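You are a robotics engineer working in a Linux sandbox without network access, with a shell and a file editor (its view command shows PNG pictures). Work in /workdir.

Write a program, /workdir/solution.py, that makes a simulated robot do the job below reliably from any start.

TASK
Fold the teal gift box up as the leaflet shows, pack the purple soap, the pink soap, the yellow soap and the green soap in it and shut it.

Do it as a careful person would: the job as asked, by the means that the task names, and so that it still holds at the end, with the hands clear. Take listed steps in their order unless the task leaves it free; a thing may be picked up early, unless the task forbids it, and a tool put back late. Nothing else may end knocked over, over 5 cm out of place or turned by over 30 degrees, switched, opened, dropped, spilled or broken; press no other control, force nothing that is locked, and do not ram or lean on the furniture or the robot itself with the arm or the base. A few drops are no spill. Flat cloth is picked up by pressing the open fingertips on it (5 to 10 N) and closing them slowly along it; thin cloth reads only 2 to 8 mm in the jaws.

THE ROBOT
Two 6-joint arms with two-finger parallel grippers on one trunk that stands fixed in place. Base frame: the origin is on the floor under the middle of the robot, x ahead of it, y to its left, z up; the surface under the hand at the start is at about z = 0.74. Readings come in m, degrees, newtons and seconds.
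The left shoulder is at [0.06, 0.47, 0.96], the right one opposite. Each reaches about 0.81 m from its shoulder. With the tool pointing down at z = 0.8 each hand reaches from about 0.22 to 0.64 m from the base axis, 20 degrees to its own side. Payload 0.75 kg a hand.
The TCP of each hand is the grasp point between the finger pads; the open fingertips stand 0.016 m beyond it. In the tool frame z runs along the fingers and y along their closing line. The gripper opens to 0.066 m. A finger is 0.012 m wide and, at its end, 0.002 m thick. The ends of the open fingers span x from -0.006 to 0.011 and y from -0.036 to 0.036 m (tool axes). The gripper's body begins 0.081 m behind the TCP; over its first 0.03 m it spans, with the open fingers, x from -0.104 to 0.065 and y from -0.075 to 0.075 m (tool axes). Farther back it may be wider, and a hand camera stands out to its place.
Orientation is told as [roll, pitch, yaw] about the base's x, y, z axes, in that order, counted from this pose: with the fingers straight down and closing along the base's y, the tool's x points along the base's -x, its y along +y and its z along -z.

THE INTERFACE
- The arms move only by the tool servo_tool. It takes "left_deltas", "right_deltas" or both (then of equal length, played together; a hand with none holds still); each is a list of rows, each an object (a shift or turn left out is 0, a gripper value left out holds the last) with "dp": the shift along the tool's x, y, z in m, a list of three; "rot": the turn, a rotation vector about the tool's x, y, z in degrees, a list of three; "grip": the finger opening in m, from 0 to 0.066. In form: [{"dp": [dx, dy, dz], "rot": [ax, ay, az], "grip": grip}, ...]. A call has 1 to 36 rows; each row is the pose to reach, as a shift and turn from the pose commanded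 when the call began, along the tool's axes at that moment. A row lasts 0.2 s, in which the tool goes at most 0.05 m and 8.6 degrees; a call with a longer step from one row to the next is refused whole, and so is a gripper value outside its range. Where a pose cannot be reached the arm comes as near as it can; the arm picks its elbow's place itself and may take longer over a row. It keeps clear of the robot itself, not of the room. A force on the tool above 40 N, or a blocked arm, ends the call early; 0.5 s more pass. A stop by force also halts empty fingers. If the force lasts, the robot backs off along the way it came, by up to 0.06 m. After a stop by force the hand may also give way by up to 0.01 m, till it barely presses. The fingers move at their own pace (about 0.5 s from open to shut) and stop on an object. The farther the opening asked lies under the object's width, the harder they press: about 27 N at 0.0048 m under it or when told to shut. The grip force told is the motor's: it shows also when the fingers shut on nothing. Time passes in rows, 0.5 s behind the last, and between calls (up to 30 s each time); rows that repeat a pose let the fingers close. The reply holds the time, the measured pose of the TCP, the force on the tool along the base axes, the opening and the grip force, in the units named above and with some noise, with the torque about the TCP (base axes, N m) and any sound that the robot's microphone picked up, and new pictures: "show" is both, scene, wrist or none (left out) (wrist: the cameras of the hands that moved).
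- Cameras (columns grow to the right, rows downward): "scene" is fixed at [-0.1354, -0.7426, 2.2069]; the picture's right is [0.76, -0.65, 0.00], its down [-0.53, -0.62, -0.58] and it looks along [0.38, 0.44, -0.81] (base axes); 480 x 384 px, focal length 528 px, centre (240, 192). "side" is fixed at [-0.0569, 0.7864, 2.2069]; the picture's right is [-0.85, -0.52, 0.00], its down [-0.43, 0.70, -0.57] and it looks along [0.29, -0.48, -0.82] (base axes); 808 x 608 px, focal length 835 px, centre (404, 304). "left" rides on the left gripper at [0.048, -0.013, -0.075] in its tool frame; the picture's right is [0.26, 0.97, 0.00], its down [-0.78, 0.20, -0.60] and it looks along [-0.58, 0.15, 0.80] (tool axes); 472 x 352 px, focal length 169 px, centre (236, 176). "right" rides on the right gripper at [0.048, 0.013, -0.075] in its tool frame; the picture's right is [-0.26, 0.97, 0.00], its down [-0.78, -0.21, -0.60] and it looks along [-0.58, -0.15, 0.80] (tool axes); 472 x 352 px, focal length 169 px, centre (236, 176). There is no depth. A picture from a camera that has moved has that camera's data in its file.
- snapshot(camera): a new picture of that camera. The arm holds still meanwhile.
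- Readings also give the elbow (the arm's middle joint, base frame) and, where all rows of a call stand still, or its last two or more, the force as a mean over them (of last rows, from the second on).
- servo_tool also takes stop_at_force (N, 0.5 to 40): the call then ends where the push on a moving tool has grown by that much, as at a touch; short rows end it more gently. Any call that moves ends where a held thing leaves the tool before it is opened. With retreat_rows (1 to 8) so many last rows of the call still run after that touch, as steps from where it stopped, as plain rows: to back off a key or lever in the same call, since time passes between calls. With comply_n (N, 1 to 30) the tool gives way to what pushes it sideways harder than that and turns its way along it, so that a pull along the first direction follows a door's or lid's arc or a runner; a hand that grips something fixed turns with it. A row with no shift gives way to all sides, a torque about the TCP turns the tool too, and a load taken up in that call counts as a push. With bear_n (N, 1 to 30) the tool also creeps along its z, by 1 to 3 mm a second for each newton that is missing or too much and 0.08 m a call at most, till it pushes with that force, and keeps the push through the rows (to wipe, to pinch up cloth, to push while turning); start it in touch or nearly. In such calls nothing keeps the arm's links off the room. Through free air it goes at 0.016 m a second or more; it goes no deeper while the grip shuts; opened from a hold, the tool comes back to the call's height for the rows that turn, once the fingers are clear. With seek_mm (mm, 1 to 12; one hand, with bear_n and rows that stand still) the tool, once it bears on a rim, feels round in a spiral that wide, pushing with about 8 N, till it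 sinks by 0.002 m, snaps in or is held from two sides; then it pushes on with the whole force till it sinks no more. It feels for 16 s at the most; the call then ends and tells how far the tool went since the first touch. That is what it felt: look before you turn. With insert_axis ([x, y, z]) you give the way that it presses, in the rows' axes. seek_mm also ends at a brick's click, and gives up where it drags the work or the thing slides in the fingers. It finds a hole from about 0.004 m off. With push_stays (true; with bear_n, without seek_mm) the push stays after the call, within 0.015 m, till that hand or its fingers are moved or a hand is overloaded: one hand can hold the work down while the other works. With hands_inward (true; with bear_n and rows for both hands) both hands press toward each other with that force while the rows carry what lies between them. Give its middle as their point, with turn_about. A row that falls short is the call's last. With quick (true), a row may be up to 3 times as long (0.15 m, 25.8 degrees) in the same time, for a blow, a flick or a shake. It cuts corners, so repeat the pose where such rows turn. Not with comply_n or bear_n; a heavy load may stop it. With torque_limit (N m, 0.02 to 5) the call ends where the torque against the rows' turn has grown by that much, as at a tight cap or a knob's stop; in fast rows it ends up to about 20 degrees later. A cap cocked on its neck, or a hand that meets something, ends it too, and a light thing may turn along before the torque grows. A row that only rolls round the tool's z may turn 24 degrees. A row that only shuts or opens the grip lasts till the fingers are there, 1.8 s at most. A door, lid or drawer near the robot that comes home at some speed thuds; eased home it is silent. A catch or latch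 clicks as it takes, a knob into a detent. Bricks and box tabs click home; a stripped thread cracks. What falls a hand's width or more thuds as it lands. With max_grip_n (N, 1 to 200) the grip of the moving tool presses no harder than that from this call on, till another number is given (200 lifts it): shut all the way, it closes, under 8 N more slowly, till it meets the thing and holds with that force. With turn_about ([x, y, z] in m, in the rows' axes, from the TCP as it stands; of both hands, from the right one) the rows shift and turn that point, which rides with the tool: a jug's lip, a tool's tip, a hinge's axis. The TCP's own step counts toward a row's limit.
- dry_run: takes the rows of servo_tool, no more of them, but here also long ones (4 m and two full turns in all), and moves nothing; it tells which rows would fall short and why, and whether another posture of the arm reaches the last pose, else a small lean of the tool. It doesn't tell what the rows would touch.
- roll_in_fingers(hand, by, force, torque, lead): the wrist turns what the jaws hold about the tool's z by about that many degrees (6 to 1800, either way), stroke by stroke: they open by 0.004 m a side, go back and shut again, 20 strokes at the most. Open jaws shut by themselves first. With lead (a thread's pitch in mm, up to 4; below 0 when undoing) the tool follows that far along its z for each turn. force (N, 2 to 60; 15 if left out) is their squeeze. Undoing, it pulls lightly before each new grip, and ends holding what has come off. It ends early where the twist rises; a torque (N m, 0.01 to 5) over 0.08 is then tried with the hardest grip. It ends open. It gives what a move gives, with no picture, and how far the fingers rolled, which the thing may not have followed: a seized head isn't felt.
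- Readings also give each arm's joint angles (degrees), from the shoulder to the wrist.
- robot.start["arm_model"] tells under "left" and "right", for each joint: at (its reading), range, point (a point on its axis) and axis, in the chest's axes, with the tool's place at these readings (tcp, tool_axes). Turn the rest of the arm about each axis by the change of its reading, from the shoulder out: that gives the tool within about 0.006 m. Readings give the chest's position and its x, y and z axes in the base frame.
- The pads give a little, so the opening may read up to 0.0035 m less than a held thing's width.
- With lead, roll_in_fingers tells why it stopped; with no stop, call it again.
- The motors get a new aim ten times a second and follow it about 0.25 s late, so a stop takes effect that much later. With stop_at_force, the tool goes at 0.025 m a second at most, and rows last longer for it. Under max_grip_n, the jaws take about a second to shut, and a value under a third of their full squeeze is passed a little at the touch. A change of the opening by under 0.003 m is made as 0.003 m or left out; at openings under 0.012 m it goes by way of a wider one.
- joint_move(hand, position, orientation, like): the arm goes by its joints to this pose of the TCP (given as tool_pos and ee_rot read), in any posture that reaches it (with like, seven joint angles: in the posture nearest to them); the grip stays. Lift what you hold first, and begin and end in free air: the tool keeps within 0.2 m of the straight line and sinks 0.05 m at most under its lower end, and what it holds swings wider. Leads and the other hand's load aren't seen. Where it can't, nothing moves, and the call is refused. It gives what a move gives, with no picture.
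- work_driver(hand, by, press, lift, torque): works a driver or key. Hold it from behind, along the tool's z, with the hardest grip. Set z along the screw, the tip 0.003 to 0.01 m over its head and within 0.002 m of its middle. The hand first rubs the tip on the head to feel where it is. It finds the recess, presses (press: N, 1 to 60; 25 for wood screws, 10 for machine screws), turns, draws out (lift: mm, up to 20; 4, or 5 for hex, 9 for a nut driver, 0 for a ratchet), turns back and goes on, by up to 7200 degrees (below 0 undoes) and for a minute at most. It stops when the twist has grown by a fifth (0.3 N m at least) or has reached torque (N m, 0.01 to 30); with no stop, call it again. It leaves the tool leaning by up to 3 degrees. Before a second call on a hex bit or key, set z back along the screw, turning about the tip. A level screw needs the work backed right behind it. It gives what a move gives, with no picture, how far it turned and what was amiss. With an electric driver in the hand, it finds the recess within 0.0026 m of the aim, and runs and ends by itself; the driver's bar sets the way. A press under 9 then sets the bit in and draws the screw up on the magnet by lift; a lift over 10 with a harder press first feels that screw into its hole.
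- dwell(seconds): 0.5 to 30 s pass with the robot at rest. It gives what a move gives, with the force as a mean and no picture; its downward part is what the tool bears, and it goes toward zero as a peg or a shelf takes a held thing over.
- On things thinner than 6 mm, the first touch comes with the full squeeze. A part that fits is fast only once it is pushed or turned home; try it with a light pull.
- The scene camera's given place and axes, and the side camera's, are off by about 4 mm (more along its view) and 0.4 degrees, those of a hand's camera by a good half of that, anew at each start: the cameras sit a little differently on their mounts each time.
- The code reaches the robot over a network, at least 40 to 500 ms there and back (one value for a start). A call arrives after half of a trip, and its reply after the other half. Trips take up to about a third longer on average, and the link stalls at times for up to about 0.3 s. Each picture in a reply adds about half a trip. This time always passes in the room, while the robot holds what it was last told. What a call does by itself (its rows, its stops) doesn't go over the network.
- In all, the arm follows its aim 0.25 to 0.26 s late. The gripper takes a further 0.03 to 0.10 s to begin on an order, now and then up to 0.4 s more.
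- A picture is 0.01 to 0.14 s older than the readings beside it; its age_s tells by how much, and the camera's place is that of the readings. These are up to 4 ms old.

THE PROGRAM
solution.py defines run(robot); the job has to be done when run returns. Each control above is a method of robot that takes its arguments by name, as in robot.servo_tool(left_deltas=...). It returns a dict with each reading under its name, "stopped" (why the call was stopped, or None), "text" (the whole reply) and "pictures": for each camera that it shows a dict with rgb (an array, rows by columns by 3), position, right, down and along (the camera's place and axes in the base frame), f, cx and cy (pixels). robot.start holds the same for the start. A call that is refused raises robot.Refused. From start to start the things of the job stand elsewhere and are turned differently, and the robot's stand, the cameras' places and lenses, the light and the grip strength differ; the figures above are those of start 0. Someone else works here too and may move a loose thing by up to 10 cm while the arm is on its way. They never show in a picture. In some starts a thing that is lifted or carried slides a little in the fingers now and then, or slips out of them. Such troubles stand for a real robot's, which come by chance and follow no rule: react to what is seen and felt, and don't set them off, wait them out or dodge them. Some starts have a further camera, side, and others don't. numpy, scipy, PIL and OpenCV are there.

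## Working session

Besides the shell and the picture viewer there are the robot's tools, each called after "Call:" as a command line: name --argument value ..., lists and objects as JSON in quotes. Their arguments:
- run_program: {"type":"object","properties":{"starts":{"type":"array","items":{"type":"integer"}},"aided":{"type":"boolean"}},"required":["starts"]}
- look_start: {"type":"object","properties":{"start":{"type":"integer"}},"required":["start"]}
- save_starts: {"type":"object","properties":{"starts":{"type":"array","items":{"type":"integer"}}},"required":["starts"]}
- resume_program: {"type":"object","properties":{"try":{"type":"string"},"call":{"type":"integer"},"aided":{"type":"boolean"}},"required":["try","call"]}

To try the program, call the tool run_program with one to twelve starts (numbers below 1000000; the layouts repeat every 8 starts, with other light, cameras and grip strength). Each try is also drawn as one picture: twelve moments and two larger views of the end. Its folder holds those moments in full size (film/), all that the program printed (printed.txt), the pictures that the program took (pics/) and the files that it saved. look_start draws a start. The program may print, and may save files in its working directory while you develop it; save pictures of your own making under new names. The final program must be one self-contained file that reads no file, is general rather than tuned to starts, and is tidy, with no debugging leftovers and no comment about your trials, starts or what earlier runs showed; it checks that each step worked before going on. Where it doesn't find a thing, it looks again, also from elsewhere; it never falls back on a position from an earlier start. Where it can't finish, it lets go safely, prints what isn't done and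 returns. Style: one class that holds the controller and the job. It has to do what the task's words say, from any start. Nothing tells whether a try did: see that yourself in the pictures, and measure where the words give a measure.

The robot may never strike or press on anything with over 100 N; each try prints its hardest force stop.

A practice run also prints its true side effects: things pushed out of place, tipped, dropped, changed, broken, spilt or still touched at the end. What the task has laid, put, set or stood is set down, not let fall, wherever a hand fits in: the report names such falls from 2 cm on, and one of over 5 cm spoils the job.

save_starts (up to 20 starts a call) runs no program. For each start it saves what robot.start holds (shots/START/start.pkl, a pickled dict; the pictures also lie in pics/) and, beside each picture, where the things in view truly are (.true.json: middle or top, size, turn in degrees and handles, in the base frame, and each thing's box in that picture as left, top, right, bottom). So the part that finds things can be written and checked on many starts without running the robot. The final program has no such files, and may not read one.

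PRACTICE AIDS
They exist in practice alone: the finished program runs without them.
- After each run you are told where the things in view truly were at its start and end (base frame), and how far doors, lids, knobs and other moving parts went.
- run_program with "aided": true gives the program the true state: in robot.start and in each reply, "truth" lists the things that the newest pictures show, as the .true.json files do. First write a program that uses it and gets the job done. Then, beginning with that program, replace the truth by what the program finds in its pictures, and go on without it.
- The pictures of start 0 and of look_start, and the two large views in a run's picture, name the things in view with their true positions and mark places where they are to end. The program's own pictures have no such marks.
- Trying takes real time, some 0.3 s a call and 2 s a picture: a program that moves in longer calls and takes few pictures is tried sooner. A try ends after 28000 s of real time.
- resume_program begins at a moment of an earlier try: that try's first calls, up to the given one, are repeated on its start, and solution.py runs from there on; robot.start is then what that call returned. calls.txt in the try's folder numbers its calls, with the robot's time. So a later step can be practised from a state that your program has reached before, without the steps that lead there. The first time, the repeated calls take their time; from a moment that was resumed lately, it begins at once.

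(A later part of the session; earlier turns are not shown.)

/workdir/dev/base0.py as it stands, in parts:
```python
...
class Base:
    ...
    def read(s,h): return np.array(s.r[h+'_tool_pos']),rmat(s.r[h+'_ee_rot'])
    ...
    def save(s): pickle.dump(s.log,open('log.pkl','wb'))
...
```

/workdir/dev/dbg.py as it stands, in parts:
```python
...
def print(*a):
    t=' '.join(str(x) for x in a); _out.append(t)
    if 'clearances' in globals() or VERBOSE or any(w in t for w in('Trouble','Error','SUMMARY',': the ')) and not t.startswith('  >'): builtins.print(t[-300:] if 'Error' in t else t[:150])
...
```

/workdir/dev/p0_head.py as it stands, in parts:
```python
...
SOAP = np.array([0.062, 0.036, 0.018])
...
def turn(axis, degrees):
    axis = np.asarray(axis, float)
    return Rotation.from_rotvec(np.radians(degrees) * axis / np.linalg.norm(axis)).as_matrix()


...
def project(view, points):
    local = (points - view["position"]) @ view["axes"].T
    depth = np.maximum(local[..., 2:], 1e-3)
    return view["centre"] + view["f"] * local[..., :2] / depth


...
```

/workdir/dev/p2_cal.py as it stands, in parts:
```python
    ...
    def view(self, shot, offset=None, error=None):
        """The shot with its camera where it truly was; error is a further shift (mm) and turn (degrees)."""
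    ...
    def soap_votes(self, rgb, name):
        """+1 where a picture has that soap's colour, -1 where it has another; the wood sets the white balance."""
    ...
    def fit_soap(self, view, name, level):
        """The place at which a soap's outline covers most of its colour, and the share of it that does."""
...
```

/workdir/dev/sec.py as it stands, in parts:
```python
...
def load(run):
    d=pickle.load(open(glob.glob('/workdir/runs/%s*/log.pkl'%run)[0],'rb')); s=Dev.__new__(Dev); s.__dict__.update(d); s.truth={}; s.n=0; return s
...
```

```bash
cd /workdir && cat dev/dbg.py dev/full.py dev/mk.sh dev/from.sh dev/from.py dev/final.py dev/dry.py dev/lg.py dev/stops.py
```

```text
import pickle, base64, traceback, time
np.set_printoptions(precision=4,suppress=True,linewidth=220)
SHORT={'left side':'left side','right side':'right side','front wall':'front','wall top':'top','inner wall':'inner','back wall':'back','lid':'lid','lid flap':'tuck','left lid wing':'left wing','right lid wing':'right wing'}
def ab(n): return ''.join(w[0] for w in n.split()) if ' ' in n else n
class Dev(BoxPacker):
    def boot(s,state=None):
        s.log=[]; s.looks=[]; s.shots=[]; s.n=0; s.truth={}
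        if state:
            d=pickle.loads(base64.b64decode(state)); s.__dict__.update(d)
            s.reading=dict(s.reading,**{k:v for k,v in s.robot.start.items()})
            s.robot.start['pictures']=dict.fromkeys(d.get('cams',('scene',)))
            if 'calibrated' not in d: s.calibrated=dict(s.offset)
            if not hasattr(s,'looks'): s.looks=[]
            if 'goal' not in d:
                s.goal={}; [s.rebase(h) for h in HANDS]
        s.note(s.robot.start)
    def note(s,r):
        for t in r.get('truth') or []:
            n=t['name'].replace('teal gift box ',''); s.truth[SHORT.get(n,n)]=dict(t,n=s.n)
    def call(s,control,**a):
        r=super().call(control,**a); s.n+=1; s.note(r)
        s.log.append(dict(n=s.n,r={k:v for k,v in r.items() if k!='pictures'},offset=dict(s.offset),aim=dict(s.aim),heading=dict(s.heading),box=s.box.copy(),folds=dict(s.folds)))
        for l in r['text'].split('\n'):
            if any(w in l for w in('reach','sound','clear','click','short','hear','stopped')): print('  >',s.n,l[:160])
        return r
    def report(s,*a):
        if s.dry: return
        if len(a)==1 and s.truth: s.tr(a[0])
        else: print(s.n,*a)
    def play(s,tracks,**k):
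        st={h:(s.aim[h]+s.offset[h],s.grip[h]) for h in HANDS}; worst={}
        for i in range(0,len(next(iter(tracks.values()))),1):
            for h,t in tracks.items(): st[h]=(t[i][0]+s.offset[h],t[i][1])
            if s.dry:
                for n,v in clearances(s,st,tracks if k.get('free') and i>2 else ()).items(): worst[n]=min(worst.get(n,1),v)
        bad={n:round(v*1000) for n,v in worst.items() if v<(.022 if 'j6' in n else .015 if 'table' in n else .012)}
        bad,s.lastbad={n:v for n,v in bad.items() if v<s.lastbad.get(n,99)-1},bad
        if bad: print('  !! call',s.n+1,traceback.extract_stack()[-3].name,traceback.extract_stack()[-4].name,bad)
        return super().play(tracks,**k)
    carrier=None; dry=False; shown={}; lastbad={}
    def soap(s,n):
        t=s.truth[n+' soap']; return np.r_[np.array(t['centre'][:2])+s.tdelta[:2],s.box[2],(t['yaw']+180)%180-90]
    def ck(s,name):
        if s.dry: return
        s.cams=list(s.robot.start['pictures']); d={k:v for k,v in s.__dict__.items() if k not in('robot','log','looks','shots')}; d['reading']={k:v for k,v in s.reading.items() if k!='pictures'}
        pickle.dump(d,open(f'ck_{name}.pkl','wb')); print('== ck',name,'call',s.n,'t',s.reading['t'])
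    def tr(s,tag=''):
        if s.dry: return
        b=s.truth.get('teal gift box'); 
        f=' '.join('%s=%.0f'%(''.join(w[0] for w in n.split()) if ' ' in n else n,t['now']) for n,t in sorted(s.truth.items()) if 'now' in t and t['n']==s.n and abs(t['now']-s.shown.get(n,0))>1.5)
        s.shown={**s.shown,**{n:t['now'] for n,t in s.truth.items() if 'now' in t and t['n']==s.n and abs(t['now']-s.shown.get(n,0))>1.5}}
        print(s.n,tag,'|',f,'|',(b['centre'],b['yaw']+90,b['tilt']) if b and b['n']==s.n else '','| err L',s.err('left'),'R',s.err('right'),'Ft %.1f %.1f'%(s.ft('left'),s.ft('right')))
    def shot(s,c,reply=None):
        r=super().shot(c,reply); s.shots.append(dict(r,n=s.n,truth=dict(s.truth),box=s.box.copy(),folds=dict(s.folds),offset=dict(s.offset))); return r
    def look(s,*g,**k):
        if s.dry:
            if g: s.folds.update(g[0])
            return [None]
        b=s.box.copy(); r=super().look(*g,**k)
        e=''
        if s.truth:
            if not hasattr(s,'tdelta'): s.tdelta=s.box-s.tbox(); print('tdelta',s.tdelta)
            e=(s.box-s.tbox()-s.tdelta)*[1000,1000,1000,1]; e[3]=(e[3]+180)%360-180; e='err %s'%e[[0,1,3]].round(1)
        fr=[f.name for f in traceback.extract_stack()]; tag=fr[-2][:3]+':'+fr[-3]
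        print(s.n,tag,'a%.2f n%d'%(s.report_fit[0],s.report_fit[1][0]),'mv',((s.box-b)*[1000,1000,1000,1])[[0,1,3]].round().astype(int),e,' '.join('%s=%.0f~%.0f(%s)'%(ab(n),s.folds[n],sd,s.truth.get(n,{}).get('now')) for n,sd in zip(g[0] if g else (),s.report_fit[1][1][4:])))
        return r
    def find_soap(s,n,shots,*a):
        if s.dry: return True
        r=super().find_soap(n,shots,*a); t=s.truth.get(n+' soap'); e=''
        if t and r and hasattr(s,'tdelta'):
            e=(s.soaps[n]-s.soap(n))*[1000,1000,0,1]; e[3]=(e[3]+90)%180-90; e='err %s'%e[[0,1,3]].round().astype(int)
        if a or len(shots)==1 or not r or s.report_soap<.45 or n not in s.told: print(s.n,n,'%.2f'%s.report_soap,s.soaps.get(n),e)
        s.told=s.told|{n}
        return r
    told=set()
    def survey(s):
        if s.dry: return
        super().survey()
        if s.truth: s.tdelta=s.box-s.tbox(); print('tdelta',s.tdelta,'true edge',s.edge-s.tdelta[0])
    def check_grip(s,*a):
        if not s.dry: super().check_grip(*a)
    def ft(s,h):
        q=s.read_joints(h); c=s.solve_joints(h,*s.command[h],q)[0]; at,tool,P,A=s.links(h,q)
        m=np.cross(A[0],at+tool@TIP-P[0]); return (c-q)[0]*STIFFNESS[0]/np.linalg.norm(m)*np.sign(m[0])
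    def tbox(s):
        A=[[0,0,0]];B=[s.truth['teal gift box']['centre']]
        T=panel_poses({n:t['now'] for n,t in s.truth.items() if 'now' in t})
        mid={'front ear':.1327,'back ear':.1327}
        for n,t in s.truth.items():
            if n in PANELS and t['n']==s.truth['teal gift box']['n'] and n in('left side','right side','front','back'):
                A.append([*PANELS[n][1],0]);B.append(t['pivot'])
        A=np.array(A)[:,:2];B=np.array(B)[:,:2];a=A-A.mean(0);b=B-B.mean(0)
        yaw=np.degrees(np.arctan2((a[:,0]*b[:,1]-a[:,1]*b[:,0]).sum(),(a*b).sum())) if len(A)>2 else s.truth['teal gift box']['yaw']+90
        return np.r_[B.mean(0)-turn(Z,yaw)[:2,:2]@A.mean(0),.74,yaw]
    def sync(s):
        if s.dry: return
        if not hasattr(s,'tdelta'): s.tdelta=s.box-s.tbox()
        s.box=s.tbox()+s.tdelta
    def err(s,h):
        return np.round(1000*(s.true_pose(h)[0]-s.goal[h][0])).astype(int)
def job(s,first=0,last=8):
    for i,(n,f) in list(enumerate(s.stages()))[first:last+1]:
        f(); s.ck(str(i+1)); s.done=i+1
import builtins,io
_out=[]
def print(*a):
    t=' '.join(str(x) for x in a); _out.append(t)
    if 'clearances' in globals() or VERBOSE or any(w in t for w in('Trouble','Error','SUMMARY',': the ')) and not t.startswith('  >'): builtins.print(t[-300:] if 'Error' in t else t[:150])
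VERBOSE=False
def run(robot):
    if STATE:
        s=Dev.__new__(Dev); s.robot=robot
    else: s=Dev(robot)
    s.boot(STATE); s.dry='clearances' in globals()
    if s.dry: robot.s=s
    try: main(s)
    except Trouble as t: print('Trouble',t)
    except Exception: print(traceback.format_exc()[-1500:])
    if not s.dry:
        print('SUMMARY done',getattr(s,'done',0),'calls',s.n,' '.join('%s=%.0f'%(ab(n),t['now']) for n,t in sorted(s.truth.items()) if 'now' in t)); open('out.txt','w').write('\n'.join(_out)+'\n')
    if not s.dry: pickle.dump(dict(shots=s.shots,calibrated=s.calibrated,tdelta=getattr(s,'tdelta',None),log=s.log,offset=s.offset,mount=s.mount,chain=s.chain,lag_data=s.lag_data),open('log.pkl','wb'))
def main(s):
    job(s)
#!/bin/bash
# usage: mk.sh experiment.py [checkpoint.pkl]
cd /workdir
cat dev/p[0-9]_*.py dev/dbg.py $1 > solution.py
if [ -n "$2" ]; then echo "STATE='$(base64 -w0 $2)'" >> solution.py; python3 -c "import pickle;print('resume at call',pickle.load(open('$2','rb'))['n'])"; else echo "STATE=None" >> solution.py; fi
python3 -m py_compile solution.py
#!/bin/bash
# from.sh RUN K : build for resuming after stage K of that run
cd /workdir; printf "def main(s):\n    job(s,$2,${3:-8})\n" > dev/from.py; dev/mk.sh dev/from.py runs/$1*/ck_$2.pkl
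def main(s):
    job(s,8,8)
# builds the final program (no reports) as /workdir/solution.py
import glob,re
t=''.join(open(f).read() for f in sorted(glob.glob('/workdir/dev/p[0-9]_*.py')))
t=t.replace('\n    def report(self, *items):\n        pass\n','')
t=re.sub(r'self\.report_fit = self\.agreement\(samples\), ','',t)
t=re.sub(r'(?m)^ *self\.report\w*[ (].*\n','',t)
t=re.sub(r'(?m)^.*# dev\n','',t)
t+='\n\ndef run(robot):\n    BoxPacker(robot).work()\n'
open('/workdir/solution.py','w').write(t); compile(t,'solution.py','exec'); print(len(t.split('\n')),'lines', 'report' in t)
# runs solution.py against a perfect kinematic robot, with the collision model
import sys; src=open('/workdir/solution.py').read(); exec(src); exec(open('/workdir/dev/geo.py').read())
class R:
    Refused=KeyError
    dry=True; start={}; t=0
    def reply(r):
        s=r.s; d=dict(s.reading,stopped=None,text='',truth=[],pictures={c:dict(rgb=np.zeros((4,4,3)),f=1,cx=0,cy=0,position=X,right=X,down=Y,along=Z) for c in('left','right','side','scene')})
        for h in HANDS:
            p,Rm=s.links(h,s.aim[h])[:2]; d[h+'_tool_pos']=p; d[h+'_ee_rot']=Rotation.from_matrix(Rm@DOWN.T).as_euler('xyz',degrees=True)
            d[h+'_joint angles']=np.insert(s.aim[h],2,0); d[h+'_gripper_width']=s.grip[h]
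        return d
    def servo_tool(r,**k):
        for n,rows in k.items():
            if n.endswith('deltas'):
                r.t+=.2*len(rows)/sum(x.endswith('deltas') for x in k)
                P=np.array([[0,0,0]]+[w['dp'] for w in rows]); Q=Rotation.from_rotvec([[0,0,0]]+[w['rot'] for w in rows],degrees=True)
                a=np.linalg.norm(np.diff(P,axis=0),axis=1).max(); b=np.degrees((Q[:-1].inv()*Q[1:]).magnitude()).max()
                if a>.05 or b>8.6: print('  !! row too long',r.s.n+1,a,b)
        r.t+=1; return r.reply()
    def dwell(r,seconds): r.t+=seconds; return r.reply()
    def dry_run(r,**k): return dict(text='')
    def snapshot(r,camera): return r.reply()
Dev.learn_lag=lambda s,h:None
r=R(); run(r); print('dry: calls',r.s.n,'time',round(r.t))
# lg.py run n1,n2,.. : tip (box frame, mirrored), finger +1, force for logged calls
import sys; a=sys.argv; sys.argv=['x']; __name__='lg'; exec(open('/workdir/dev/sec.py').read())
s=load(a[1]); hs=a[3].split(',') if len(a)>3 else HANDS
ns=[int(x) for x in a[2].split(',')] if ',' in a[2] or '-' not in a[2] else range(int(a[2].split('-')[0]),int(a[2].split('-')[1])+1)
for n in ns:
    at(s,n); l=[l for l in s.log if l['n']==n][0]
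    if 'left_tool_pos' not in l['r']: continue
    if 'offset' in l: s.offset=l['offset']
    print(n,*['%s mid%s f1%s w%.1f F%s'%(h[0],(s.tip(h)*1000).round().astype(int),(s.tip(h,1)*1000).round().astype(int),1000*s.width(h),np.round(s.reading[h+'_contact_force']).astype(int)) for h in hs],s.box.round(3))
# stops.py run: where the arms were at each stop
import sys; a=sys.argv; sys.argv=['x']; __name__='lg'; exec(open('/workdir/dev/sec.py').read())
for f in sorted(glob.glob('/workdir/runs/%s*/log.pkl'%a[1])):
    s=load(f.split('/')[-2])
    for l in s.log:
        r=l['r']
        if r.get('stopped'):
            at(s,l['n']); h='left' if 'left hand' in r['stopped'] else 'right'
            print(f.split('/')[-2],l['n'],re.sub(r'the force on the tool passed its limit at|\(the read.*|stopped in','',r['stopped'])[:70],np.round(r[h+'_joint angles']).astype(int)[[0,1,3,4,5,6]],'tip',(s.tip(h)*1000).round().astype(int),'f1',(s.tip(h,1)*1000).round().astype(int),'box',s.box.round(3)[[0,1,3]])
```

```bash
cd /workdir && cut -c1-190 runs/063_start0/out.txt | head -90
```

```text
5 rough [  0.38   0.     0.74 -10.  ]
11 fit 2463 [  0.3826  -0.0013   0.7418 -10.9085]
11 agree 0.9406952965235174
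11 edge 0.2423440398044514
tdelta [-0.0054  0.0005  0.0018 -0.0779] true edge 0.24778884227439057
14 purple 0.53 [ 0.396   0.263   0.7418 43.5   ] err [-3 -7  0]
14 pink 0.51 [ 0.599   0.187   0.7418 43.5   ] err [ 0  2 14]
14 yellow 0.36 [ 0.389  -0.28    0.7418 21.75  ] err [-1  4  0]
14 green 0.56 [  0.504   -0.225    0.7418 -17.25  ] err [3 5 0]
16 pink 0.58 [ 0.577   0.159   0.7418 61.5   ] err [-22 -26  32]
park soap: the left hand cannot reach [0.573 0.152 0.826]
22 yellow 0.34 [ 0.39   -0.282   0.7418 27.    ] err [0 2 5]
24 pink 0.71 [ 0.5765  0.1585  0.7418 60.    ] err [-22 -27  30]
park soap: the left hand cannot reach [0.573 0.152 0.826]
30 yellow 0.36 [ 0.387  -0.3095  0.7418 66.    ] err [ -3 -26  44]
32 pink 0.73 [ 0.602   0.184   0.7418 29.25  ] err [ 3 -1 -1]
41 yellow 0.34 [ 0.393  -0.285   0.7418 36.    ] err [ 3 -1 14]
43 green 0.63 [  0.504   -0.229    0.7418 -16.5   ] err [3 1 0]
52 yellow 0.35 [ 0.389  -0.281   0.7418 27.    ] err [-1  3  5]
55 ins:prepare a0.97 n462 mv [-1  0  0] err [-1.  -0.2  0. ] 
== ck 1 call 55 t 126.3
58 app:shift_box a0.99 n225 mv [1 1 0] err [-0.3  0.6  0. ] 
65 ins:shift_box a0.98 n410 mv [ 6 -1 -2] err [-2.8 -0.9  0. ] 
  > 66 left hand would fall short: row 3 (row 3: the arm would meet the robot's body; short by 0.004 m and 0.0 degrees; no clear posture reaches the last pose from her
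  > 67 left hand would fall short: row 3 (row 3: the arm would meet the robot's body; short by 0.006 m and 0.0 degrees; no clear posture reaches the last pose from her
67 finger at -0.07938112921476012 0.006
70 app:start_side a0.99 n389 mv [1 1 0] err [-2.3  0.   0. ] 
  > 74 stopped in row 8 (left hand): the force on the tool passed its limit at 43 N (the readings are from after the stop); the commanded pose is now the measured one
start side: the arm was stopped: stopped in row 8 (left hand): the force on the tool passed its limit at 43 N (the readings are from after the stop); the commanded pose is now the measured o
80 ins:fold a0.99 n410 mv [-2  4  0] err [-2.1  0.2  0. ] ls=3~1(0.2) lfe=4~5(0.0)
  > 81 left hand would fall short: row 3 (row 3: the arm would meet the robot's body; short by 0.008 m and 0.0 degrees; no clear posture reaches the last pose from her
  > 82 left hand would fall short: row 3 (row 3: the arm would meet the robot's body; short by 0.008 m and 0.0 degrees; no clear posture reaches the last pose from her
82 finger at -0.07580362743672073 0.008
85 app:start_side a0.99 n394 mv [0 0 0] err [-2.   0.7  0. ] 
  > 89 stopped in row 8 (left hand): the force on the tool passed its limit at 43 N (the readings are from after the stop); the commanded pose is now the measured one
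start side: the arm was stopped: stopped in row 8 (left hand): the force on the tool passed its limit at 43 N (the readings are from after the stop); the commanded pose is now the measured o
95 ins:fold a0.99 n389 mv [-4  1  0] err [-2.2  0.8 -0.4] ls=4~1(0.2) lfe=4~10(0.0)
  > 96 left hand would fall short: row 3 (row 3: the arm would meet the robot's body; short by 0.006 m and 0.0 degrees; no clear posture reaches the last pose from her
  > 97 left hand would fall short: row 3 (row 3: the arm would meet the robot's body; short by 0.007 m and 0.0 degrees; no clear posture reaches the last pose from her
97 finger at -0.0726888900545524 0.007
100 app:start_side a0.99 n388 mv [-1  0  0] err [-2.8  1.3 -0.3] 
  > 104 stopped in row 8 (left hand): the force on the tool passed its limit at 41 N (the readings are from after the stop); the commanded pose is now the measured one
start side: the arm was stopped: stopped in row 8 (left hand): the force on the tool passed its limit at 41 N (the readings are from after the stop); the commanded pose is now the measured o
110 ins:fold a0.99 n369 mv [0 2 0] err [-1.6  1.1 -0.4] ls=3~1(0.2) lfe=4~10(0.0)
  > 111 left hand would fall short: row 3 (row 3: the arm would meet the robot's body; short by 0.004 m and 0.0 degrees; no clear posture reaches the last pose from her
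  > 112 left hand would fall short: row 3 (row 3: the arm would meet the robot's body; short by 0.006 m and 0.0 degrees; no clear posture reaches the last pose from her
112 finger at -0.07357549087816442 0.006
115 app:start_side a0.99 n377 mv [-1  0  0] err [-2.2  1.1 -0.2] 
  > 119 stopped in row 8 (left hand): the force on the tool passed its limit at 44 N (the readings are from after the stop); the commanded pose is now the measured one
start side: the arm was stopped: stopped in row 8 (left hand): the force on the tool passed its limit at 44 N (the readings are from after the stop); the commanded pose is now the measured o
125 ins:fold a0.98 n360 mv [-1  1  0] err [-1.5  0.5 -0.1] ls=3~1(0.2) lfe=4~10(0.0)
Trouble the left side and the left front ear does not stay folded
SUMMARY done 1 calls 125 back=0 front=-0 inner=-0 lbe=0 lfe=0 ls=0 lw=0 lid=-0 rbe=0 rfe=0 rs=0 rw=0 top=-0 tuck=0
```

```bash
cd /workdir && cut -c1-170 runs/063_start3/out.txt; cat dev/sec.py | head -40; cat dev/v.py
```

```text
5 rough [ 0.388 -0.016  0.74  -6.   ]
11 fit 2500 [ 0.3793 -0.0159  0.7407 -4.7286]
11 agree 0.9361963190184049
11 edge 0.24180439181616603
tdelta [-0.0055  0.0029  0.0007  0.658 ] true edge 0.24727310926606733
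14 purple 0.33 [ 0.323   0.285   0.7407 25.5   ] err [-3 -5  2]
14 pink 0.63 [  0.502    0.283    0.7407 -45.    ] err [-1 -3 -1]
14 yellow 0.41 [  0.295   -0.241    0.7407 -21.    ] err [ 2  2 -7]
14 green 0.54 [ 0.414  -0.225   0.7407 34.5   ] err [4 8 2]
16 green 0.63 [ 0.414  -0.231   0.7407 33.75  ] err [4 2 2]
25 purple 0.35 [ 0.3195  0.284   0.7407 27.    ] err [-6 -6  3]
25 yellow 0.37 [  0.2925  -0.239    0.7407 -19.5   ] err [ 0  4 -6]
28 ins:prepare a0.97 n468 mv [0 0 0] err [ 0.  -0.2 -0.1] 
== ck 1 call 28 t 60.5
31 app:shift_box a0.99 n220 mv [-1  1  0] err [-1.   0.7 -0.1] 
38 ins:shift_box a0.98 n394 mv [ 0 -1  0] err [-3.4 -1.  -0. ] 
  > 39 every row is in reach
  > 40 every row is in reach
40 finger at -0.0789794924807177 0.0
43 app:start_side a0.99 n385 mv [2 0 0] err [-1.6 -0.8 -0.2] 
48 side started | lfe=19 ls=37 | ([0.296, -0.002, 0.741], -1.0, 0) | err L [ 1  6 -5] R [ 1 -2  1] Ft -1.2 -0.2
52 ins:fold a0.99 n404 mv [-1  2  0] err [-2.9  0.1 -0.4] ls=18~1(17.0) lfe=17~3(6.4)
  > 53 every row is in reach
  > 54 every row is in reach
54 finger at -0.08000626665377977 0.0
57 app:start_side a0.99 n376 mv [ 1 -1  0] err [-2.2 -1.2 -0. ] 
62 side started | lfe=6 ls=17 rfe=21 rs=44 | ([0.297, -0.004, 0.741], -1.0, 0) | err L [0 0 2] R [ 3 -3 -2] Ft -0.2 -1.2
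66 ins:fold a0.98 n409 mv [ 1 -3  0] err [-2.3 -1.4  0.1] rs=23~1(21.5) rfe=9~10(7.8)
69 app:fold_side a0.98 n377 mv [2 1 0] err [-0.5 -0.1 -0.4] 
74 steer | ls=109 rfe=8 rs=22 | ([0.298, -0.002, 0.741], -1.0, 0) | err L [ 1  1 -2] R [ 2 -1  1] Ft -1.6 -0.2
75 steer | front=-2 ls=118 | ([0.298, -0.002, 0.741], -1.0, 0) | err L [ 0  2 -1] R [ 2 -1  1] Ft -1.8 -0.2
76 steer | lfe=5 ls=126 | ([0.298, -0.002, 0.741], -1.0, 0) | err L [ 0  2 -2] R [ 2 -1  1] Ft -1.8 -0.3
77 steer | ls=128 | ([0.298, -0.002, 0.741], -1.0, 0) | err L [ 1  2 -2] R [ 2 -1  1] Ft -1.9 -0.3
78 side over | ls=131 | ([0.298, -0.002, 0.741], -1.0, 0) | err L [ 0  0 -2] R [ 2 -1  1] Ft -1.6 -0.4
82 ins:fold a0.99 n408 mv [-1  1  0] err [-2.8 -1.8 -0.1] ls=70~5(77.4)
85 app:fold_side a0.98 n366 mv [ 1 -1  0] err [-1.6 -2.9  0.1] 
90 steer | ls=77 rs=107 | ([0.299, -0.003, 0.741], -1.0, 0) | err L [-1  0  3] R [-1 -2 -1] Ft 0.0 -1.5
91 steer | rs=117 | ([0.299, -0.003, 0.741], -1.0, 0) | err L [-1  0  3] R [ 0 -2 -1] Ft 0.0 -1.6
92 steer | rfe=6 rs=123 | ([0.299, -0.003, 0.741], -1.0, 0) | err L [-1 -1  3] R [ 0 -2  0] Ft 0.0 -1.8
93 steer | rs=126 | ([0.299, -0.003, 0.741], -1.0, 0) | err L [-1 -1  3] R [ 0 -2 -1] Ft 0.0 -1.8
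94 side over | rs=129 | ([0.299, -0.003, 0.741], -1.0, 0) | err L [-1 -1  3] R [ 0  0 -1] Ft 0.0 -1.4
98 ins:fold a0.99 n443 mv [-1 -2  0] err [-3.1 -2.4  0.1] rs=77~4(75.9)
== ck 2 call 98 t 218.6
101 app:shift_box a0.98 n198 mv [4 1 0] err [ 0.4 -1.6  0.1] 
108 ins:shift_box a0.97 n484 mv [-6 -2  2] err [-0.7 -1.4 -0.1] 
111 app:fold_ears a0.98 n89 mv [2 2 0] err [ 1.3  0.5 -0.4] 
116 ear over | front=0 lfe=137 ls=87 rbe=141 rs=87 | ([0.331, -0.006, 0.745], 3.0, 1) | err L [-7 -5  1] R [ 9 -1  3] Ft 2.1 -1.5
121 ins:fold a0.96 n492 mv [-1 -4  0] err [-0.8 -1.6 -0.1] lfe=83~2(80.9) rbe=85~1(83.6)
124 app:fold_ears a0.98 n121 mv [2 0 0] err [ 1.1 -1.9 -0.1] 
129 ear over | lbe=142 lfe=81 ls=89 rbe=84 rfe=143 | ([0.329, -0.006, 0.745], 1.0, 1) | err L [ 4 -2  2] R [-2  3  1] Ft -0.3 0.8
134 ins:fold a0.97 n502 mv [ 0 -2  1] err [ 0.1 -1.7 -0. ] lbe=84~1(84.2) rfe=85~10(84.7)
== ck 3 call 134 t 310.6
137 app:shift_box a0.95 n233 mv [ 0 -1  0] err [ 0.4 -2.6  0.3] 
144 ins:shift_box a0.96 n497 mv [-3 -4  2] err [ 0.1 -1.7  0.2] 
  > 145 left hand would fall short: row 3 (row 3: the arm would meet the robot's body; short by 0.006 m and 0.0 degrees; no clear posture reaches the last pose from her
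  > 146 left hand would fall short: row 3 (row 3: the arm would meet the robot's body; short by 0.004 m and 0.0 degrees; no clear posture reaches the last pose from her
146 radius 0.051313854552017236 0.006
149 app:raise_front a0.99 n439 mv [1 0 0] err [ 1.5 -2.3 -0. ] 
156 front up | front=78 inner=-3 lbe=84 lfe=86 ls=76 rfe=86 rs=76 | ([0.335, -0.005, 0.742], 2.0, 0) | err L [ -3   8 -13] R [ 4 -1  0] Ft -0.3 -0.7
161 ins:fold a0.98 n493 mv [3 1 1] err [-1.3 -1.2 -0. ] front=36~1(33.4)
== ck 4 call 161 t 377.8
164 app:shift_box a0.95 n242 mv [2 0 0] err [ 1.1 -1.6  0.3] 
171 ins:shift_box a0.97 n521 mv [-9  1  0] err [-0.9 -0.5  0.1] 
174 app:roll_front a0.98 n348 mv [1 0 0] err [-0.  -0.8  0.3] 
181 roll | front=93 inner=2 lfe=99 rfe=140 rs=88 top=9 | ([0.406, -0.003, 0.741], -7.0, 0) | err L [-5 -4  7] R [12 -4  3] Ft 3.2 -1.7
  > 182 stopped in row 3 (left hand): the force on the tool passed its limit at 41 N (the readings are from after the stop); the commanded pose is now the measured one
lock front: the arm was stopped: stopped in row 3 (left hand): the force on the tool passed its limit at 41 N (the readings are from after the stop); the commanded pose i
188 ins:fold a0.99 n518 mv [ 78 -12 -13] err [ 1.4  0.4 -0.3] front=51~1(50.9) top=1~5(1.4) inner=2~5(1.4)
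191 app:shift_box a0.96 n286 mv [ 1 -1  0] err [ 2.8 -0.6 -0. ] 
198 ins:shift_box a0.98 n522 mv [-4  4 -1] err [-0.9  0.2 -0.1] 
201 app:roll_front a0.98 n354 mv [ 1 -1  1] err [ 0.  -1.2  0.4] 
208 roll | inner=61 ls=78 rfe=117 top=33 | ([0.394, 0.005, 0.741], -3.0, 0) | err L [ 2 -1  5] R [0 5 2] Ft 1.8 0.9
209 roll | inner=90 lfe=93 rfe=100 top=24 | ([0.394, 0.005, 0.741], -3.0, 0) | err L [ 6 -2  6] R [0 5 2] Ft 0.8 0.9
210 roll | front=89 inner=103 lfe=89 ls=82 rfe=89 top=27 | ([0.394, 0.005, 0.741], -3.0, 0) | err L [ 8 -1 10] R [0 5 2] Ft 0.0 0.9
211 roll | inner=112 ls=84 top=34 | ([0.394, 0.005, 0.741], -3.0, 0) | err L [ 9 -2 11] R [0 5 2] Ft -0.1 0.9
212 roll | front=90 inner=121 ls=86 top=49 | ([0.394, 0.005, 0.741], -3.0, 0) | err L [ 8 -2  6] R [0 6 2] Ft 0.0 0.9
213 squeezed | top=58 | ([0.394, 0.005, 0.741], -2.0, 0) | err L [ 6 -1  1] R [0 6 2] Ft 0.1 0.9
219 app:press_top a0.97 n218 mv [7 3 0] err [ 0.5 -3.3  0.5] 
221 press 10.0 [-3.0, -5.2, 25.1] [-0.0543  0.0712  0.0477]
  > 222 heard: click, click
222 press 15.034438840711312 [-8.4, -8.1, 30.3] [-0.054   0.0712  0.0469]
223 pressed | inner=99 ls=89 top=82 | ([0.394, 0.006, 0.741], -2.0, 0) | err L [ 6  0 -1] R [-2 -1  5] Ft 0.1 0.8
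224 released | inner=96 | ([0.394, 0.006, 0.741], -2.0, 0) | err L [ 4  1 -2] R [-2 -1  5] Ft -0.7 0.8
227 app:press_top a0.91 n330 mv [-2  3  0] err [-1.  -0.6  0. ] 
229 press 10.0 [-5.8, 7.7, 24.0] [-0.0507  0.0729  0.0461]
230 press 14.995423230575092 [-7.7, 8.5, 28.8] [-0.0506  0.0729  0.0459]
231 pressed | inner=87 rs=90 top=94 | ([0.394, 0.006, 0.741], -2.0, 0) | err L [1 3 4] R [-2 -1  3] Ft -0.4 0.8
234 ins:fold a0.90 n673 mv [-1  0  0] err [-1.8 -0.2 -0.2] front=89~1(89.3) top=117~7(92.8) inner=90~10(86.2)
== ck 5 call 234 t 543.9
237 app:take_tray a0.97 n563 mv [2 2 0] err [-0.   2.2 -0.1] 
243 app:get_under a0.98 n208 mv [-4  0  0] err [ 2.2  3.5 -0.4] 
245 tipped |  | ([0.341, -0.056, 0.754], 0.0, 10) | err L [0 1 1] R [-1 -3  0] Ft -0.4 -0.1
250 held | lw=17 | ([0.341, -0.055, 0.742], 1.0, 0) | err L [4 2 0] R [-3  4  3] Ft -0.7 0.9
252 steer | lw=128 | ([0.342, -0.054, 0.742], 1.0, 0) | err L [ 7  9 -3] R [-2  4  3] Ft -2.7 0.8
253 steer | lw=144 | ([0.342, -0.054, 0.742], 1.0, 0) | err L [ 7  9 -1] R [-2  4  3] Ft -3.7 0.8
254 steer | lw=172 | ([0.342, -0.054, 0.742], 1.0, 0) | err L [-12 -10  -3] R [-2  4  3] Ft -1.9 0.8
255 steer | lw=166 | ([0.342, -0.054, 0.742], 1.0, 0) | err L [-17 -14  -2] R [-2  4  3] Ft 0.4 0.8
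256 flap over | inner=88 | ([0.342, -0.054, 0.742], 1.0, 0) | err L [-17 -14  -2] R [-2  4  3] Ft 0.4 0.8
260 ins:fold a0.98 n598 mv [ 0 -2  2] err [-0.7 -2.   0.5] lw=84~3(78.9)
263 app:take_tray a0.98 n480 mv [1 1 0] err [ 0.8 -1.3  0.1] 
269 app:get_under a0.95 n209 mv [0 0 0] err [ 0.6 -1.9  0.2] 
271 tipped | top=91 | ([0.345, 0.05, 0.752], -1.0, 9) | err L [ 2  3 -1] R [ 0  5 -1] Ft -1.2 0.7
276 held | inner=90 lw=79 rw=21 | ([0.347, 0.048, 0.742], -1.0, 0) | err L [3 0 5] R [ 1  3 -1] Ft -0.2 0.4
278 steer | rw=141 | ([0.347, 0.048, 0.742], -1.0, 0) | err L [3 0 5] R [-1 -1 -2] Ft -0.2 -1.0
279 steer | rw=154 | ([0.347, 0.048, 0.742], -1.0, 0) | err L [3 0 5] R [-1 -1 -2] Ft -0.2 -0.8
280 steer | rw=160 | ([0.347, 0.048, 0.742], -1.0, 0) | err L [ 3 -1  5] R [ 0  0 -1] Ft -0.2 -0.6
281 steer | rw=163 | ([0.347, 0.048, 0.742], -1.0, 0) | err L [ 3 -1  5] R [0 0 0] Ft -0.2 -0.6
282 flap over | rw=165 | ([0.347, 0.048, 0.742], -1.0, 0) | err L [ 3 -1  5] R [-1  2  0] Ft -0.3 -0.4
286 ins:fold a0.96 n619 mv [-3 -2 -1] err [-3.5 -1.5 -0.1] rw=104~2(98.9)
289 app:take_tray a0.97 n526 mv [ 3 -2  0] err [-0.6 -3.6  0.3] 
295 app:get_under a0.96 n313 mv [ 3 -2  1] err [-1.1 -1.3  0.7] 
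297 tipped | rw=99 top=89 | ([0.385, 0.083, 0.751], -90.0, 10) | err L [ 1 -2  2] R [-1  0 -2] Ft -0.2 0.4
302 held | inner=92 | ([0.388, 0.083, 0.742], -90.0, 0) | err L [2 0 2] R [ 9 -5 -1] Ft -0.5 -1.8
304 steer |  | ([0.388, 0.083, 0.742], -90.0, 0) | err L [2 0 2] R [-6  3 -1] Ft -0.5 -0.1
305 steer |  | ([0.388, 0.083, 0.742], -90.0, 0) | err L [2 0 2] R [-2  0 -1] Ft -0.5 0.0
306 steer |  | ([0.388, 0.083, 0.742], -90.0, 0) | err L [2 0 2] R [ 0 -2 -2] Ft -0.5 -0.2
307 steer |  | ([0.388, 0.083, 0.742], -90.0, 0) | err L [2 0 2] R [-1 -2 -3] Ft -0.5 -0.3
308 flap over |  | ([0.388, 0.083, 0.742], -90.0, 0) | err L [2 0 2] R [ 0  0 -2] Ft -0.5 -0.1
312 ins:fold a0.98 n562 mv [4 1 0] err [ 0.  -1.1  0.5] tuck=1~1(0.0)
315 app:take_tray a0.97 n531 mv [-4  1  0] err [-3.8 -0.7  0.6] 
321 app:get_under a0.98 n318 mv [3 0 2] err [-2.7 -1.4  0.6] 
323 tipped |  | ([0.386, 0.084, 0.751], 270.0, 9) | err L [ 1  0 -2] R [-1 -3  0] Ft -0.3 -0.1
328 held | tuck=6 | ([0.388, 0.085, 0.742], 270.0, 0) | err L [ 0 -2  3] R [ 4 -4 -1] Ft -0.4 -0.9
330 steer | tuck=68 | ([0.388, 0.085, 0.742], 270.0, 0) | err L [ 0 -2  3] R [ 4 -9 -5] Ft -0.4 -3.2
331 steer | tuck=91 | ([0.388, 0.085, 0.742], 270.0, 0) | err L [ 0 -2  3] R [ 3 -7 -3] Ft -0.4 -4.4
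332 steer | tuck=120 | ([0.388, 0.085, 0.742], 270.0, 0) | err L [ 0 -2  3] R [-9  1 -3] Ft -0.4 -2.9
333 steer | tuck=126 | ([0.388, 0.085, 0.742], 270.0, 0) | err L [ 0 -1  3] R [-9  1 -3] Ft -0.3 -1.9
334 flap over | tuck=130 | ([0.388, 0.085, 0.742], 270.0, 0) | err L [ 0 -2  3] R [-8  2 -4] Ft -0.3 -1.6
338 ins:fold a0.98 n588 mv [ 3  0 -2] err [ 0.1 -1.8  0.1] tuck=63~1(76.4)
== ck 6 call 338 t 786.8
341 app:take_tray a0.98 n539 mv [-4  1  0] err [-4.3 -0.6  0.5] 
347 app:get_under a0.98 n281 mv [ 3 -2  1] err [-3.9 -1.4  0.6] 
349 tipped | inner=94 lid=-2 top=86 tuck=73 | ([0.386, 0.085, 0.751], 269.0, 9) | err L [ 0  0 -1] R [ 2 -1 -2] Ft -0.5 0.2
357 back up | back=90 lbe=90 lid=8 top=85 | ([0.389, 0.086, 0.741], 269.0, 0) | err L [ 1 -1  0] R [-6 -2 -2] Ft -0.6 0.1
362 ins:fold a0.96 n300 mv [ 5  5 -1] err [ 0.2  0.  -0.3] back=46~0(46.9)
== ck 7 call 362 t 859.0
365 app:take_tray a0.97 n330 mv [0 2 0] err [-0.1  2.1 -0.9] 
372 ins:move_tray a0.96 n563 mv [-4 -3  0] err [-0.7 -2.  -0.2] 
375 purple 0.35 [ 0.323  0.285  0.74  24.   ] err [-3 -5  0]
375 yellow 0.42 [  0.295  -0.241   0.74  -15.75 ] err [ 2  2 -2]
378 yellow 0.64 [  0.298  -0.247   0.74  -15.   ] err [ 5 -4 -1]
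383 pac:attempt a0.97 n280 mv [ 1 -1  0] err [ 0.4 -2.6 -0.3] 
388 packed | back=46 lid=0 | ([0.349, -0.006, 0.741], 0.0, 0) | err L [-3  2 -3] R [-5  1 -1] Ft -0.8 0.7
391 ins:pack a0.88 n553 mv [-2 -1  0] err [-1.4 -1.7 -0.1] 
391 yellow 0.52 [ 0.3431 -0.0754  0.7401  0.    ] err [ 2 -1  0]
391 in box yellow [-0.0031  0.0027]
393 purple 0.62 [ 0.324   0.2915  0.7401 24.    ] err [-2  2  0]
398 pac:attempt a0.92 n329 mv [0 1 0] err [-1.2 -1.  -0.2] 
403 packed | lbe=85 | ([0.348, -0.003, 0.741], -1.0, 0) | err L [ 1 -2 -1] R [-1  0  0] Ft -0.5 0.1
406 ins:pack a0.86 n555 mv [0 2 0] err [-0.5 -1.7 -0. ] 
406 purple 0.62 [ 0.344   0.0701  0.7401 -3.    ] err [-1 -2 -3]
406 in box purple [-0.0019 -0.0007]
408 green 0.63 [ 0.412  -0.251   0.7401 -2.25  ] err [ 4 -1 -1]
413 pac:attempt a0.85 n285 mv [ 2 -1  0] err [ 1.4 -2.6 -0.1] 
418 packed |  | ([0.348, -0.003, 0.741], -1.0, 0) | err L [-2  1 -2] R [-6  2 -2] Ft -0.6 0.6
421 ins:pack a0.87 n556 mv [-2  1  0] err [-0.9 -1.7 -0. ] 
421 green 0.60 [ 0.3398 -0.0265  0.7401  0.    ] err [ 0 -3  0]
421 in box green [-0.0059  0.0001]
423 pink 0.67 [  0.5005   0.2845   0.7401 -42.75  ] err [-2 -1  1]
428 pac:attempt a0.88 n326 mv [0 0 0] err [-1.3 -1.3 -0.1] 
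433 packed |  | ([0.348, -0.003, 0.741], -1.0, 0) | err L [ 1  0 -2] R [-1  0  0] Ft -0.6 0.2
436 ins:pack a0.87 n549 mv [1 0 0] err [-0.5 -2.2  0.1] 
436 pink 0.52 [0.3436 0.0218 0.7401 3.    ] err [ 0 -3  3]
436 in box pink [-0.0023 -0.0008]
== ck 8 call 436 t 1012.8
439 app:take_tray a0.89 n488 mv [0 0 0] err [-0.8 -2.   0. ] 
446 ins:move_tray a0.90 n498 mv [ 5 -1  1] err [ 2.  -1.6  0.2] 
449 app:shut_lid a0.87 n421 mv [ 0 -1  0] err [ 1.9 -2.  -0.1] 
453 steer | back=91 inner=97 lbe=90 lid=12 rbe=90 top=82 | ([0.366, 0.026, 0.752], -90.0, 10) | err L [ 2 -1  1] R [-5 -2  0] Ft -1.2 -0.6
454 steer | lid=33 | ([0.367, 0.026, 0.747], -89.0, 5) | err L [ 3 -1  2] R [-3 -4  0] Ft -1.5 -0.8
455 steer | lid=46 | ([0.367, 0.026, 0.743], -89.0, 1) | err L [ 3 -2  2] R [-2 -6 -1] Ft -1.8 -1.1
456 ready | lid=51 | ([0.365, 0.034, 0.741], -89.0, 0) | err L [ 0  0 -2] R [-4 -2  2] Ft -0.9 0.0
458 shu:attempt a0.97 n217 mv [5 7 1] err [ 7.8 -0.7  0.3] back=100~2(90.6) lid=38~2(50.8)
459 steer | tuck=77 | ([0.37, 0.04, 0.741], -88.0, 0) | err L [ 1  1 -2] R [-6 -3  3] Ft -1.4 0.3
460 steer | tuck=100 | ([0.371, 0.041, 0.741], -88.0, 0) | err L [ 2  3 -1] R [-4 -2  3] Ft -2.7 -0.0
461 steer | tuck=117 | ([0.371, 0.041, 0.741], -88.0, 0) | err L [1 1 1] R [-4 -2  3] Ft -3.0 -0.1
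462 steer | back=89 lid=56 tuck=125 | ([0.371, 0.041, 0.741], -88.0, 0) | err L [-2 -2  2] R [-4 -1  1] Ft -2.4 0.2
463 guide 0.013 [-0.0469 -0.0021  0.0368]
464 steer | back=91 lid=65 tuck=102 | ([0.373, 0.032, 0.741], -88.0, 0) | err L [-2 -3  1] R [-2 -4  1] Ft -0.7 -1.3
465 steer | lid=73 tuck=104 | ([0.373, 0.033, 0.742], -88.0, 0) | err L [-1 -2  2] R [-2 -2  1] Ft -0.4 -1.3
466 steer | lid=77 | ([0.374, 0.035, 0.741], -89.0, 0) | err L [1 1 2] R [-1 -1  2] Ft -0.9 -1.3
467 steer | lid=79 tuck=106 | ([0.374, 0.035, 0.741], -89.0, 0) | err L [1 1 2] R [-1 -1  2] Ft -1.4 -1.3
469 left out | back=89 lw=87 lid=84 tuck=94 | ([0.373, 0.036, 0.741], -89.0, 0) | err L [-1 -3  1] R [-4 -2  0] Ft -0.4 0.2
471 pressed | back=91 lbe=93 lid=93 rbe=92 tuck=88 | ([0.373, 0.036, 0.741], -89.0, 0) | err L [-2 -3  1] R [-4 -2 -2] Ft -0.3 0.3
474 ins:fold a0.96 n870 mv [0 3 0] err [-0.4 -0.  -0.3] back=87~1(86.6) lid=90~1(89.7) tuck=98~9(88.8)
== ck 9 call 474 t 1086.0
SUMMARY done 9 calls 474 back=87 front=89 inner=97 lbe=93 lfe=90 ls=90 lw=87 lid=90 rbe=92 rfe=90 rs=90 rw=99 top=82 tuck=89
# side section (box x-z plane) of card and hands at logged calls: sec.py run n1,n2,.. [y0 y1]
import sys,glob,pickle
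src=''.join(open(f).read() for f in sorted(glob.glob('/workdir/dev/p[0-9]_*.py')))+open('/workdir/dev/dbg.py').read(); exec(src); exec(open('/workdir/dev/geo.py').read())
from PIL import Image,ImageDraw
def load(run):
    d=pickle.load(open(glob.glob('/workdir/runs/%s*/log.pkl'%run)[0],'rb')); s=Dev.__new__(Dev); s.__dict__.update(d); s.truth={}; s.n=0; return s
def at(s,n):
    s.truth={}
    for l in s.log:
        if l['n']>n: break
        s.n=l['n']; s.note(l['r']); last=l
        if 'left_tool_pos' in l['r']: s.reading=l['r']
    s.offset=last.get('offset',s.offset)
    s.folds={**last['folds'],**{k:t['now'] for k,t in s.truth.items() if 'now' in t and k in PANELS}}
    for k,t in s.truth.items():
        if 'now' in t and k not in PANELS: pass
    s.box=s.tbox()+(s.tdelta if s.tdelta is not None else 0)
if __name__=='__main__':
    s=load(sys.argv[1]); ns=[int(a) for a in sys.argv[2].split(',')]; ax=int(sys.argv[3]) if len(sys.argv)>3 else 0
    c0=float(sys.argv[4]) if len(sys.argv)>4 else 0; K=int(sys.argv[5]) if len(sys.argv)>5 else 2400
    W=Image.new('RGB',(500*min(3,len(ns)),420*((len(ns)+2)//3)),'white'); D=ImageDraw.Draw(W)
    for i,n in enumerate(ns):
        at(s,n); A,o=s.box_frame(); ox,oy=500*(i%3)+250,420*(i//3)+400
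        def px(P): return [(ox+(p[ax]-c0)*K,oy-p[2]*K) for p in P]
        for h,col in zip(HANDS,('red','blue')):
            F,B,_=hand_pts(s,h,s.read_joints(h)+s.offset[h],s.reading[h+'_gripper_width'])
            for x,y in px((np.vstack([F,B])-o)@A):
                if abs(x-ox)<248 and oy-400<y: D.point((x,y),col)
        for k,(R,t) in panel_poses(s.folds).items():
            P=np.c_[np.array(PANELS[k][3]),np.full(len(PANELS[k][3]),CARD/2)]@R.T+t; q=[(min(max(x,ox-249),ox+249),max(y,oy-400)) for x,y in px(P)]; D.line(q+q[:1],'teal',1)
        D.text((ox-240,oy-395),str(n),'black')
    W.save('/tmp/v.png')
import sys,glob
from PIL import Image
fs=sorted(glob.glob('/workdir/runs/%s*/pics/*.png'%sys.argv[1]),key=lambda f:int(f.split('/')[-1].split('_')[0]))
sel=[int(a) for a in sys.argv[2].split(',')] if len(sys.argv)>2 and sys.argv[2]!='all' else range(len(fs))
k=float(sys.argv[3]) if len(sys.argv)>3 else 1.5
fs=[fs[i] for i in sel]; print([f.split('/')[-1] for f in fs])
w,h=int(472*k),int(352*k); c=2 if len(fs)<5 else 3
W=Image.new('RGB',(w*min(c,len(fs)),h*((len(fs)+c-1)//c)))
for i,f in enumerate(fs): W.paste(Image.open(f).convert('RGB').resize((w,h),Image.LANCZOS),(w*(i%c),h*(i//c)))
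W.save('/tmp/v.png')
```

```bash
cd /workdir && cat > dev/sv.py <<'E'
# sv.py run n1,n2,.. [names]: pictures of logged calls with soap votes and fit
import sys; a=sys.argv; sys.argv=['x']; __name__='lg'; exec(open('/workdir/dev/sec.py').read())
s=load(a[1]); out=[]
for spec in a[2].split(','):
    n,name=spec.split(':'); n=int(n)
    sh=[x for x in s.shots if x['n']==n][0]; s.offset=sh['offset']; s.box=sh['box']; v=s.view(sh)
    im=sh['rgb'].copy(); vote=s.soap_votes(im,name); place,share=s.fit_soap(v,name,s.box[2])[:2]
    m=im.copy(); m[vote>0]=(255,0,0); m[vote==0]=0
    corners=SOAP*[[x,y,z] for x in(-.5,.5) for y in(-.5,.5) for z in(0,1)]
    o=cv2.convexHull(np.round(project(v,corners@turn(Z,place[3]).T+place[:3])).astype(np.int32)); cv2.polylines(m,[o],True,(255,255,255))
    out.append(np.vstack([cv2.resize(im,(472,352)),cv2.resize(m,(472,352))])); builtins.print(n,name,place,share)
Image.fromarray(np.hstack(out)).save('/tmp/v.png')
E
python3 dev/sv.py 063_start0 16:pink,14:yellow,30:yellow,32:pink
```

```text
16 pink [ 0.577   0.159   0.7418 61.5   ] 0.577484125622104
14 yellow [ 0.389  -0.28    0.7418 21.75  ] 0.3556313993174061
30 yellow [ 0.3905 -0.2807  0.7418 24.    ] 0.3314917127071823
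32 pink [ 0.602   0.184   0.7418 29.25  ] 0.7257152093098432
```

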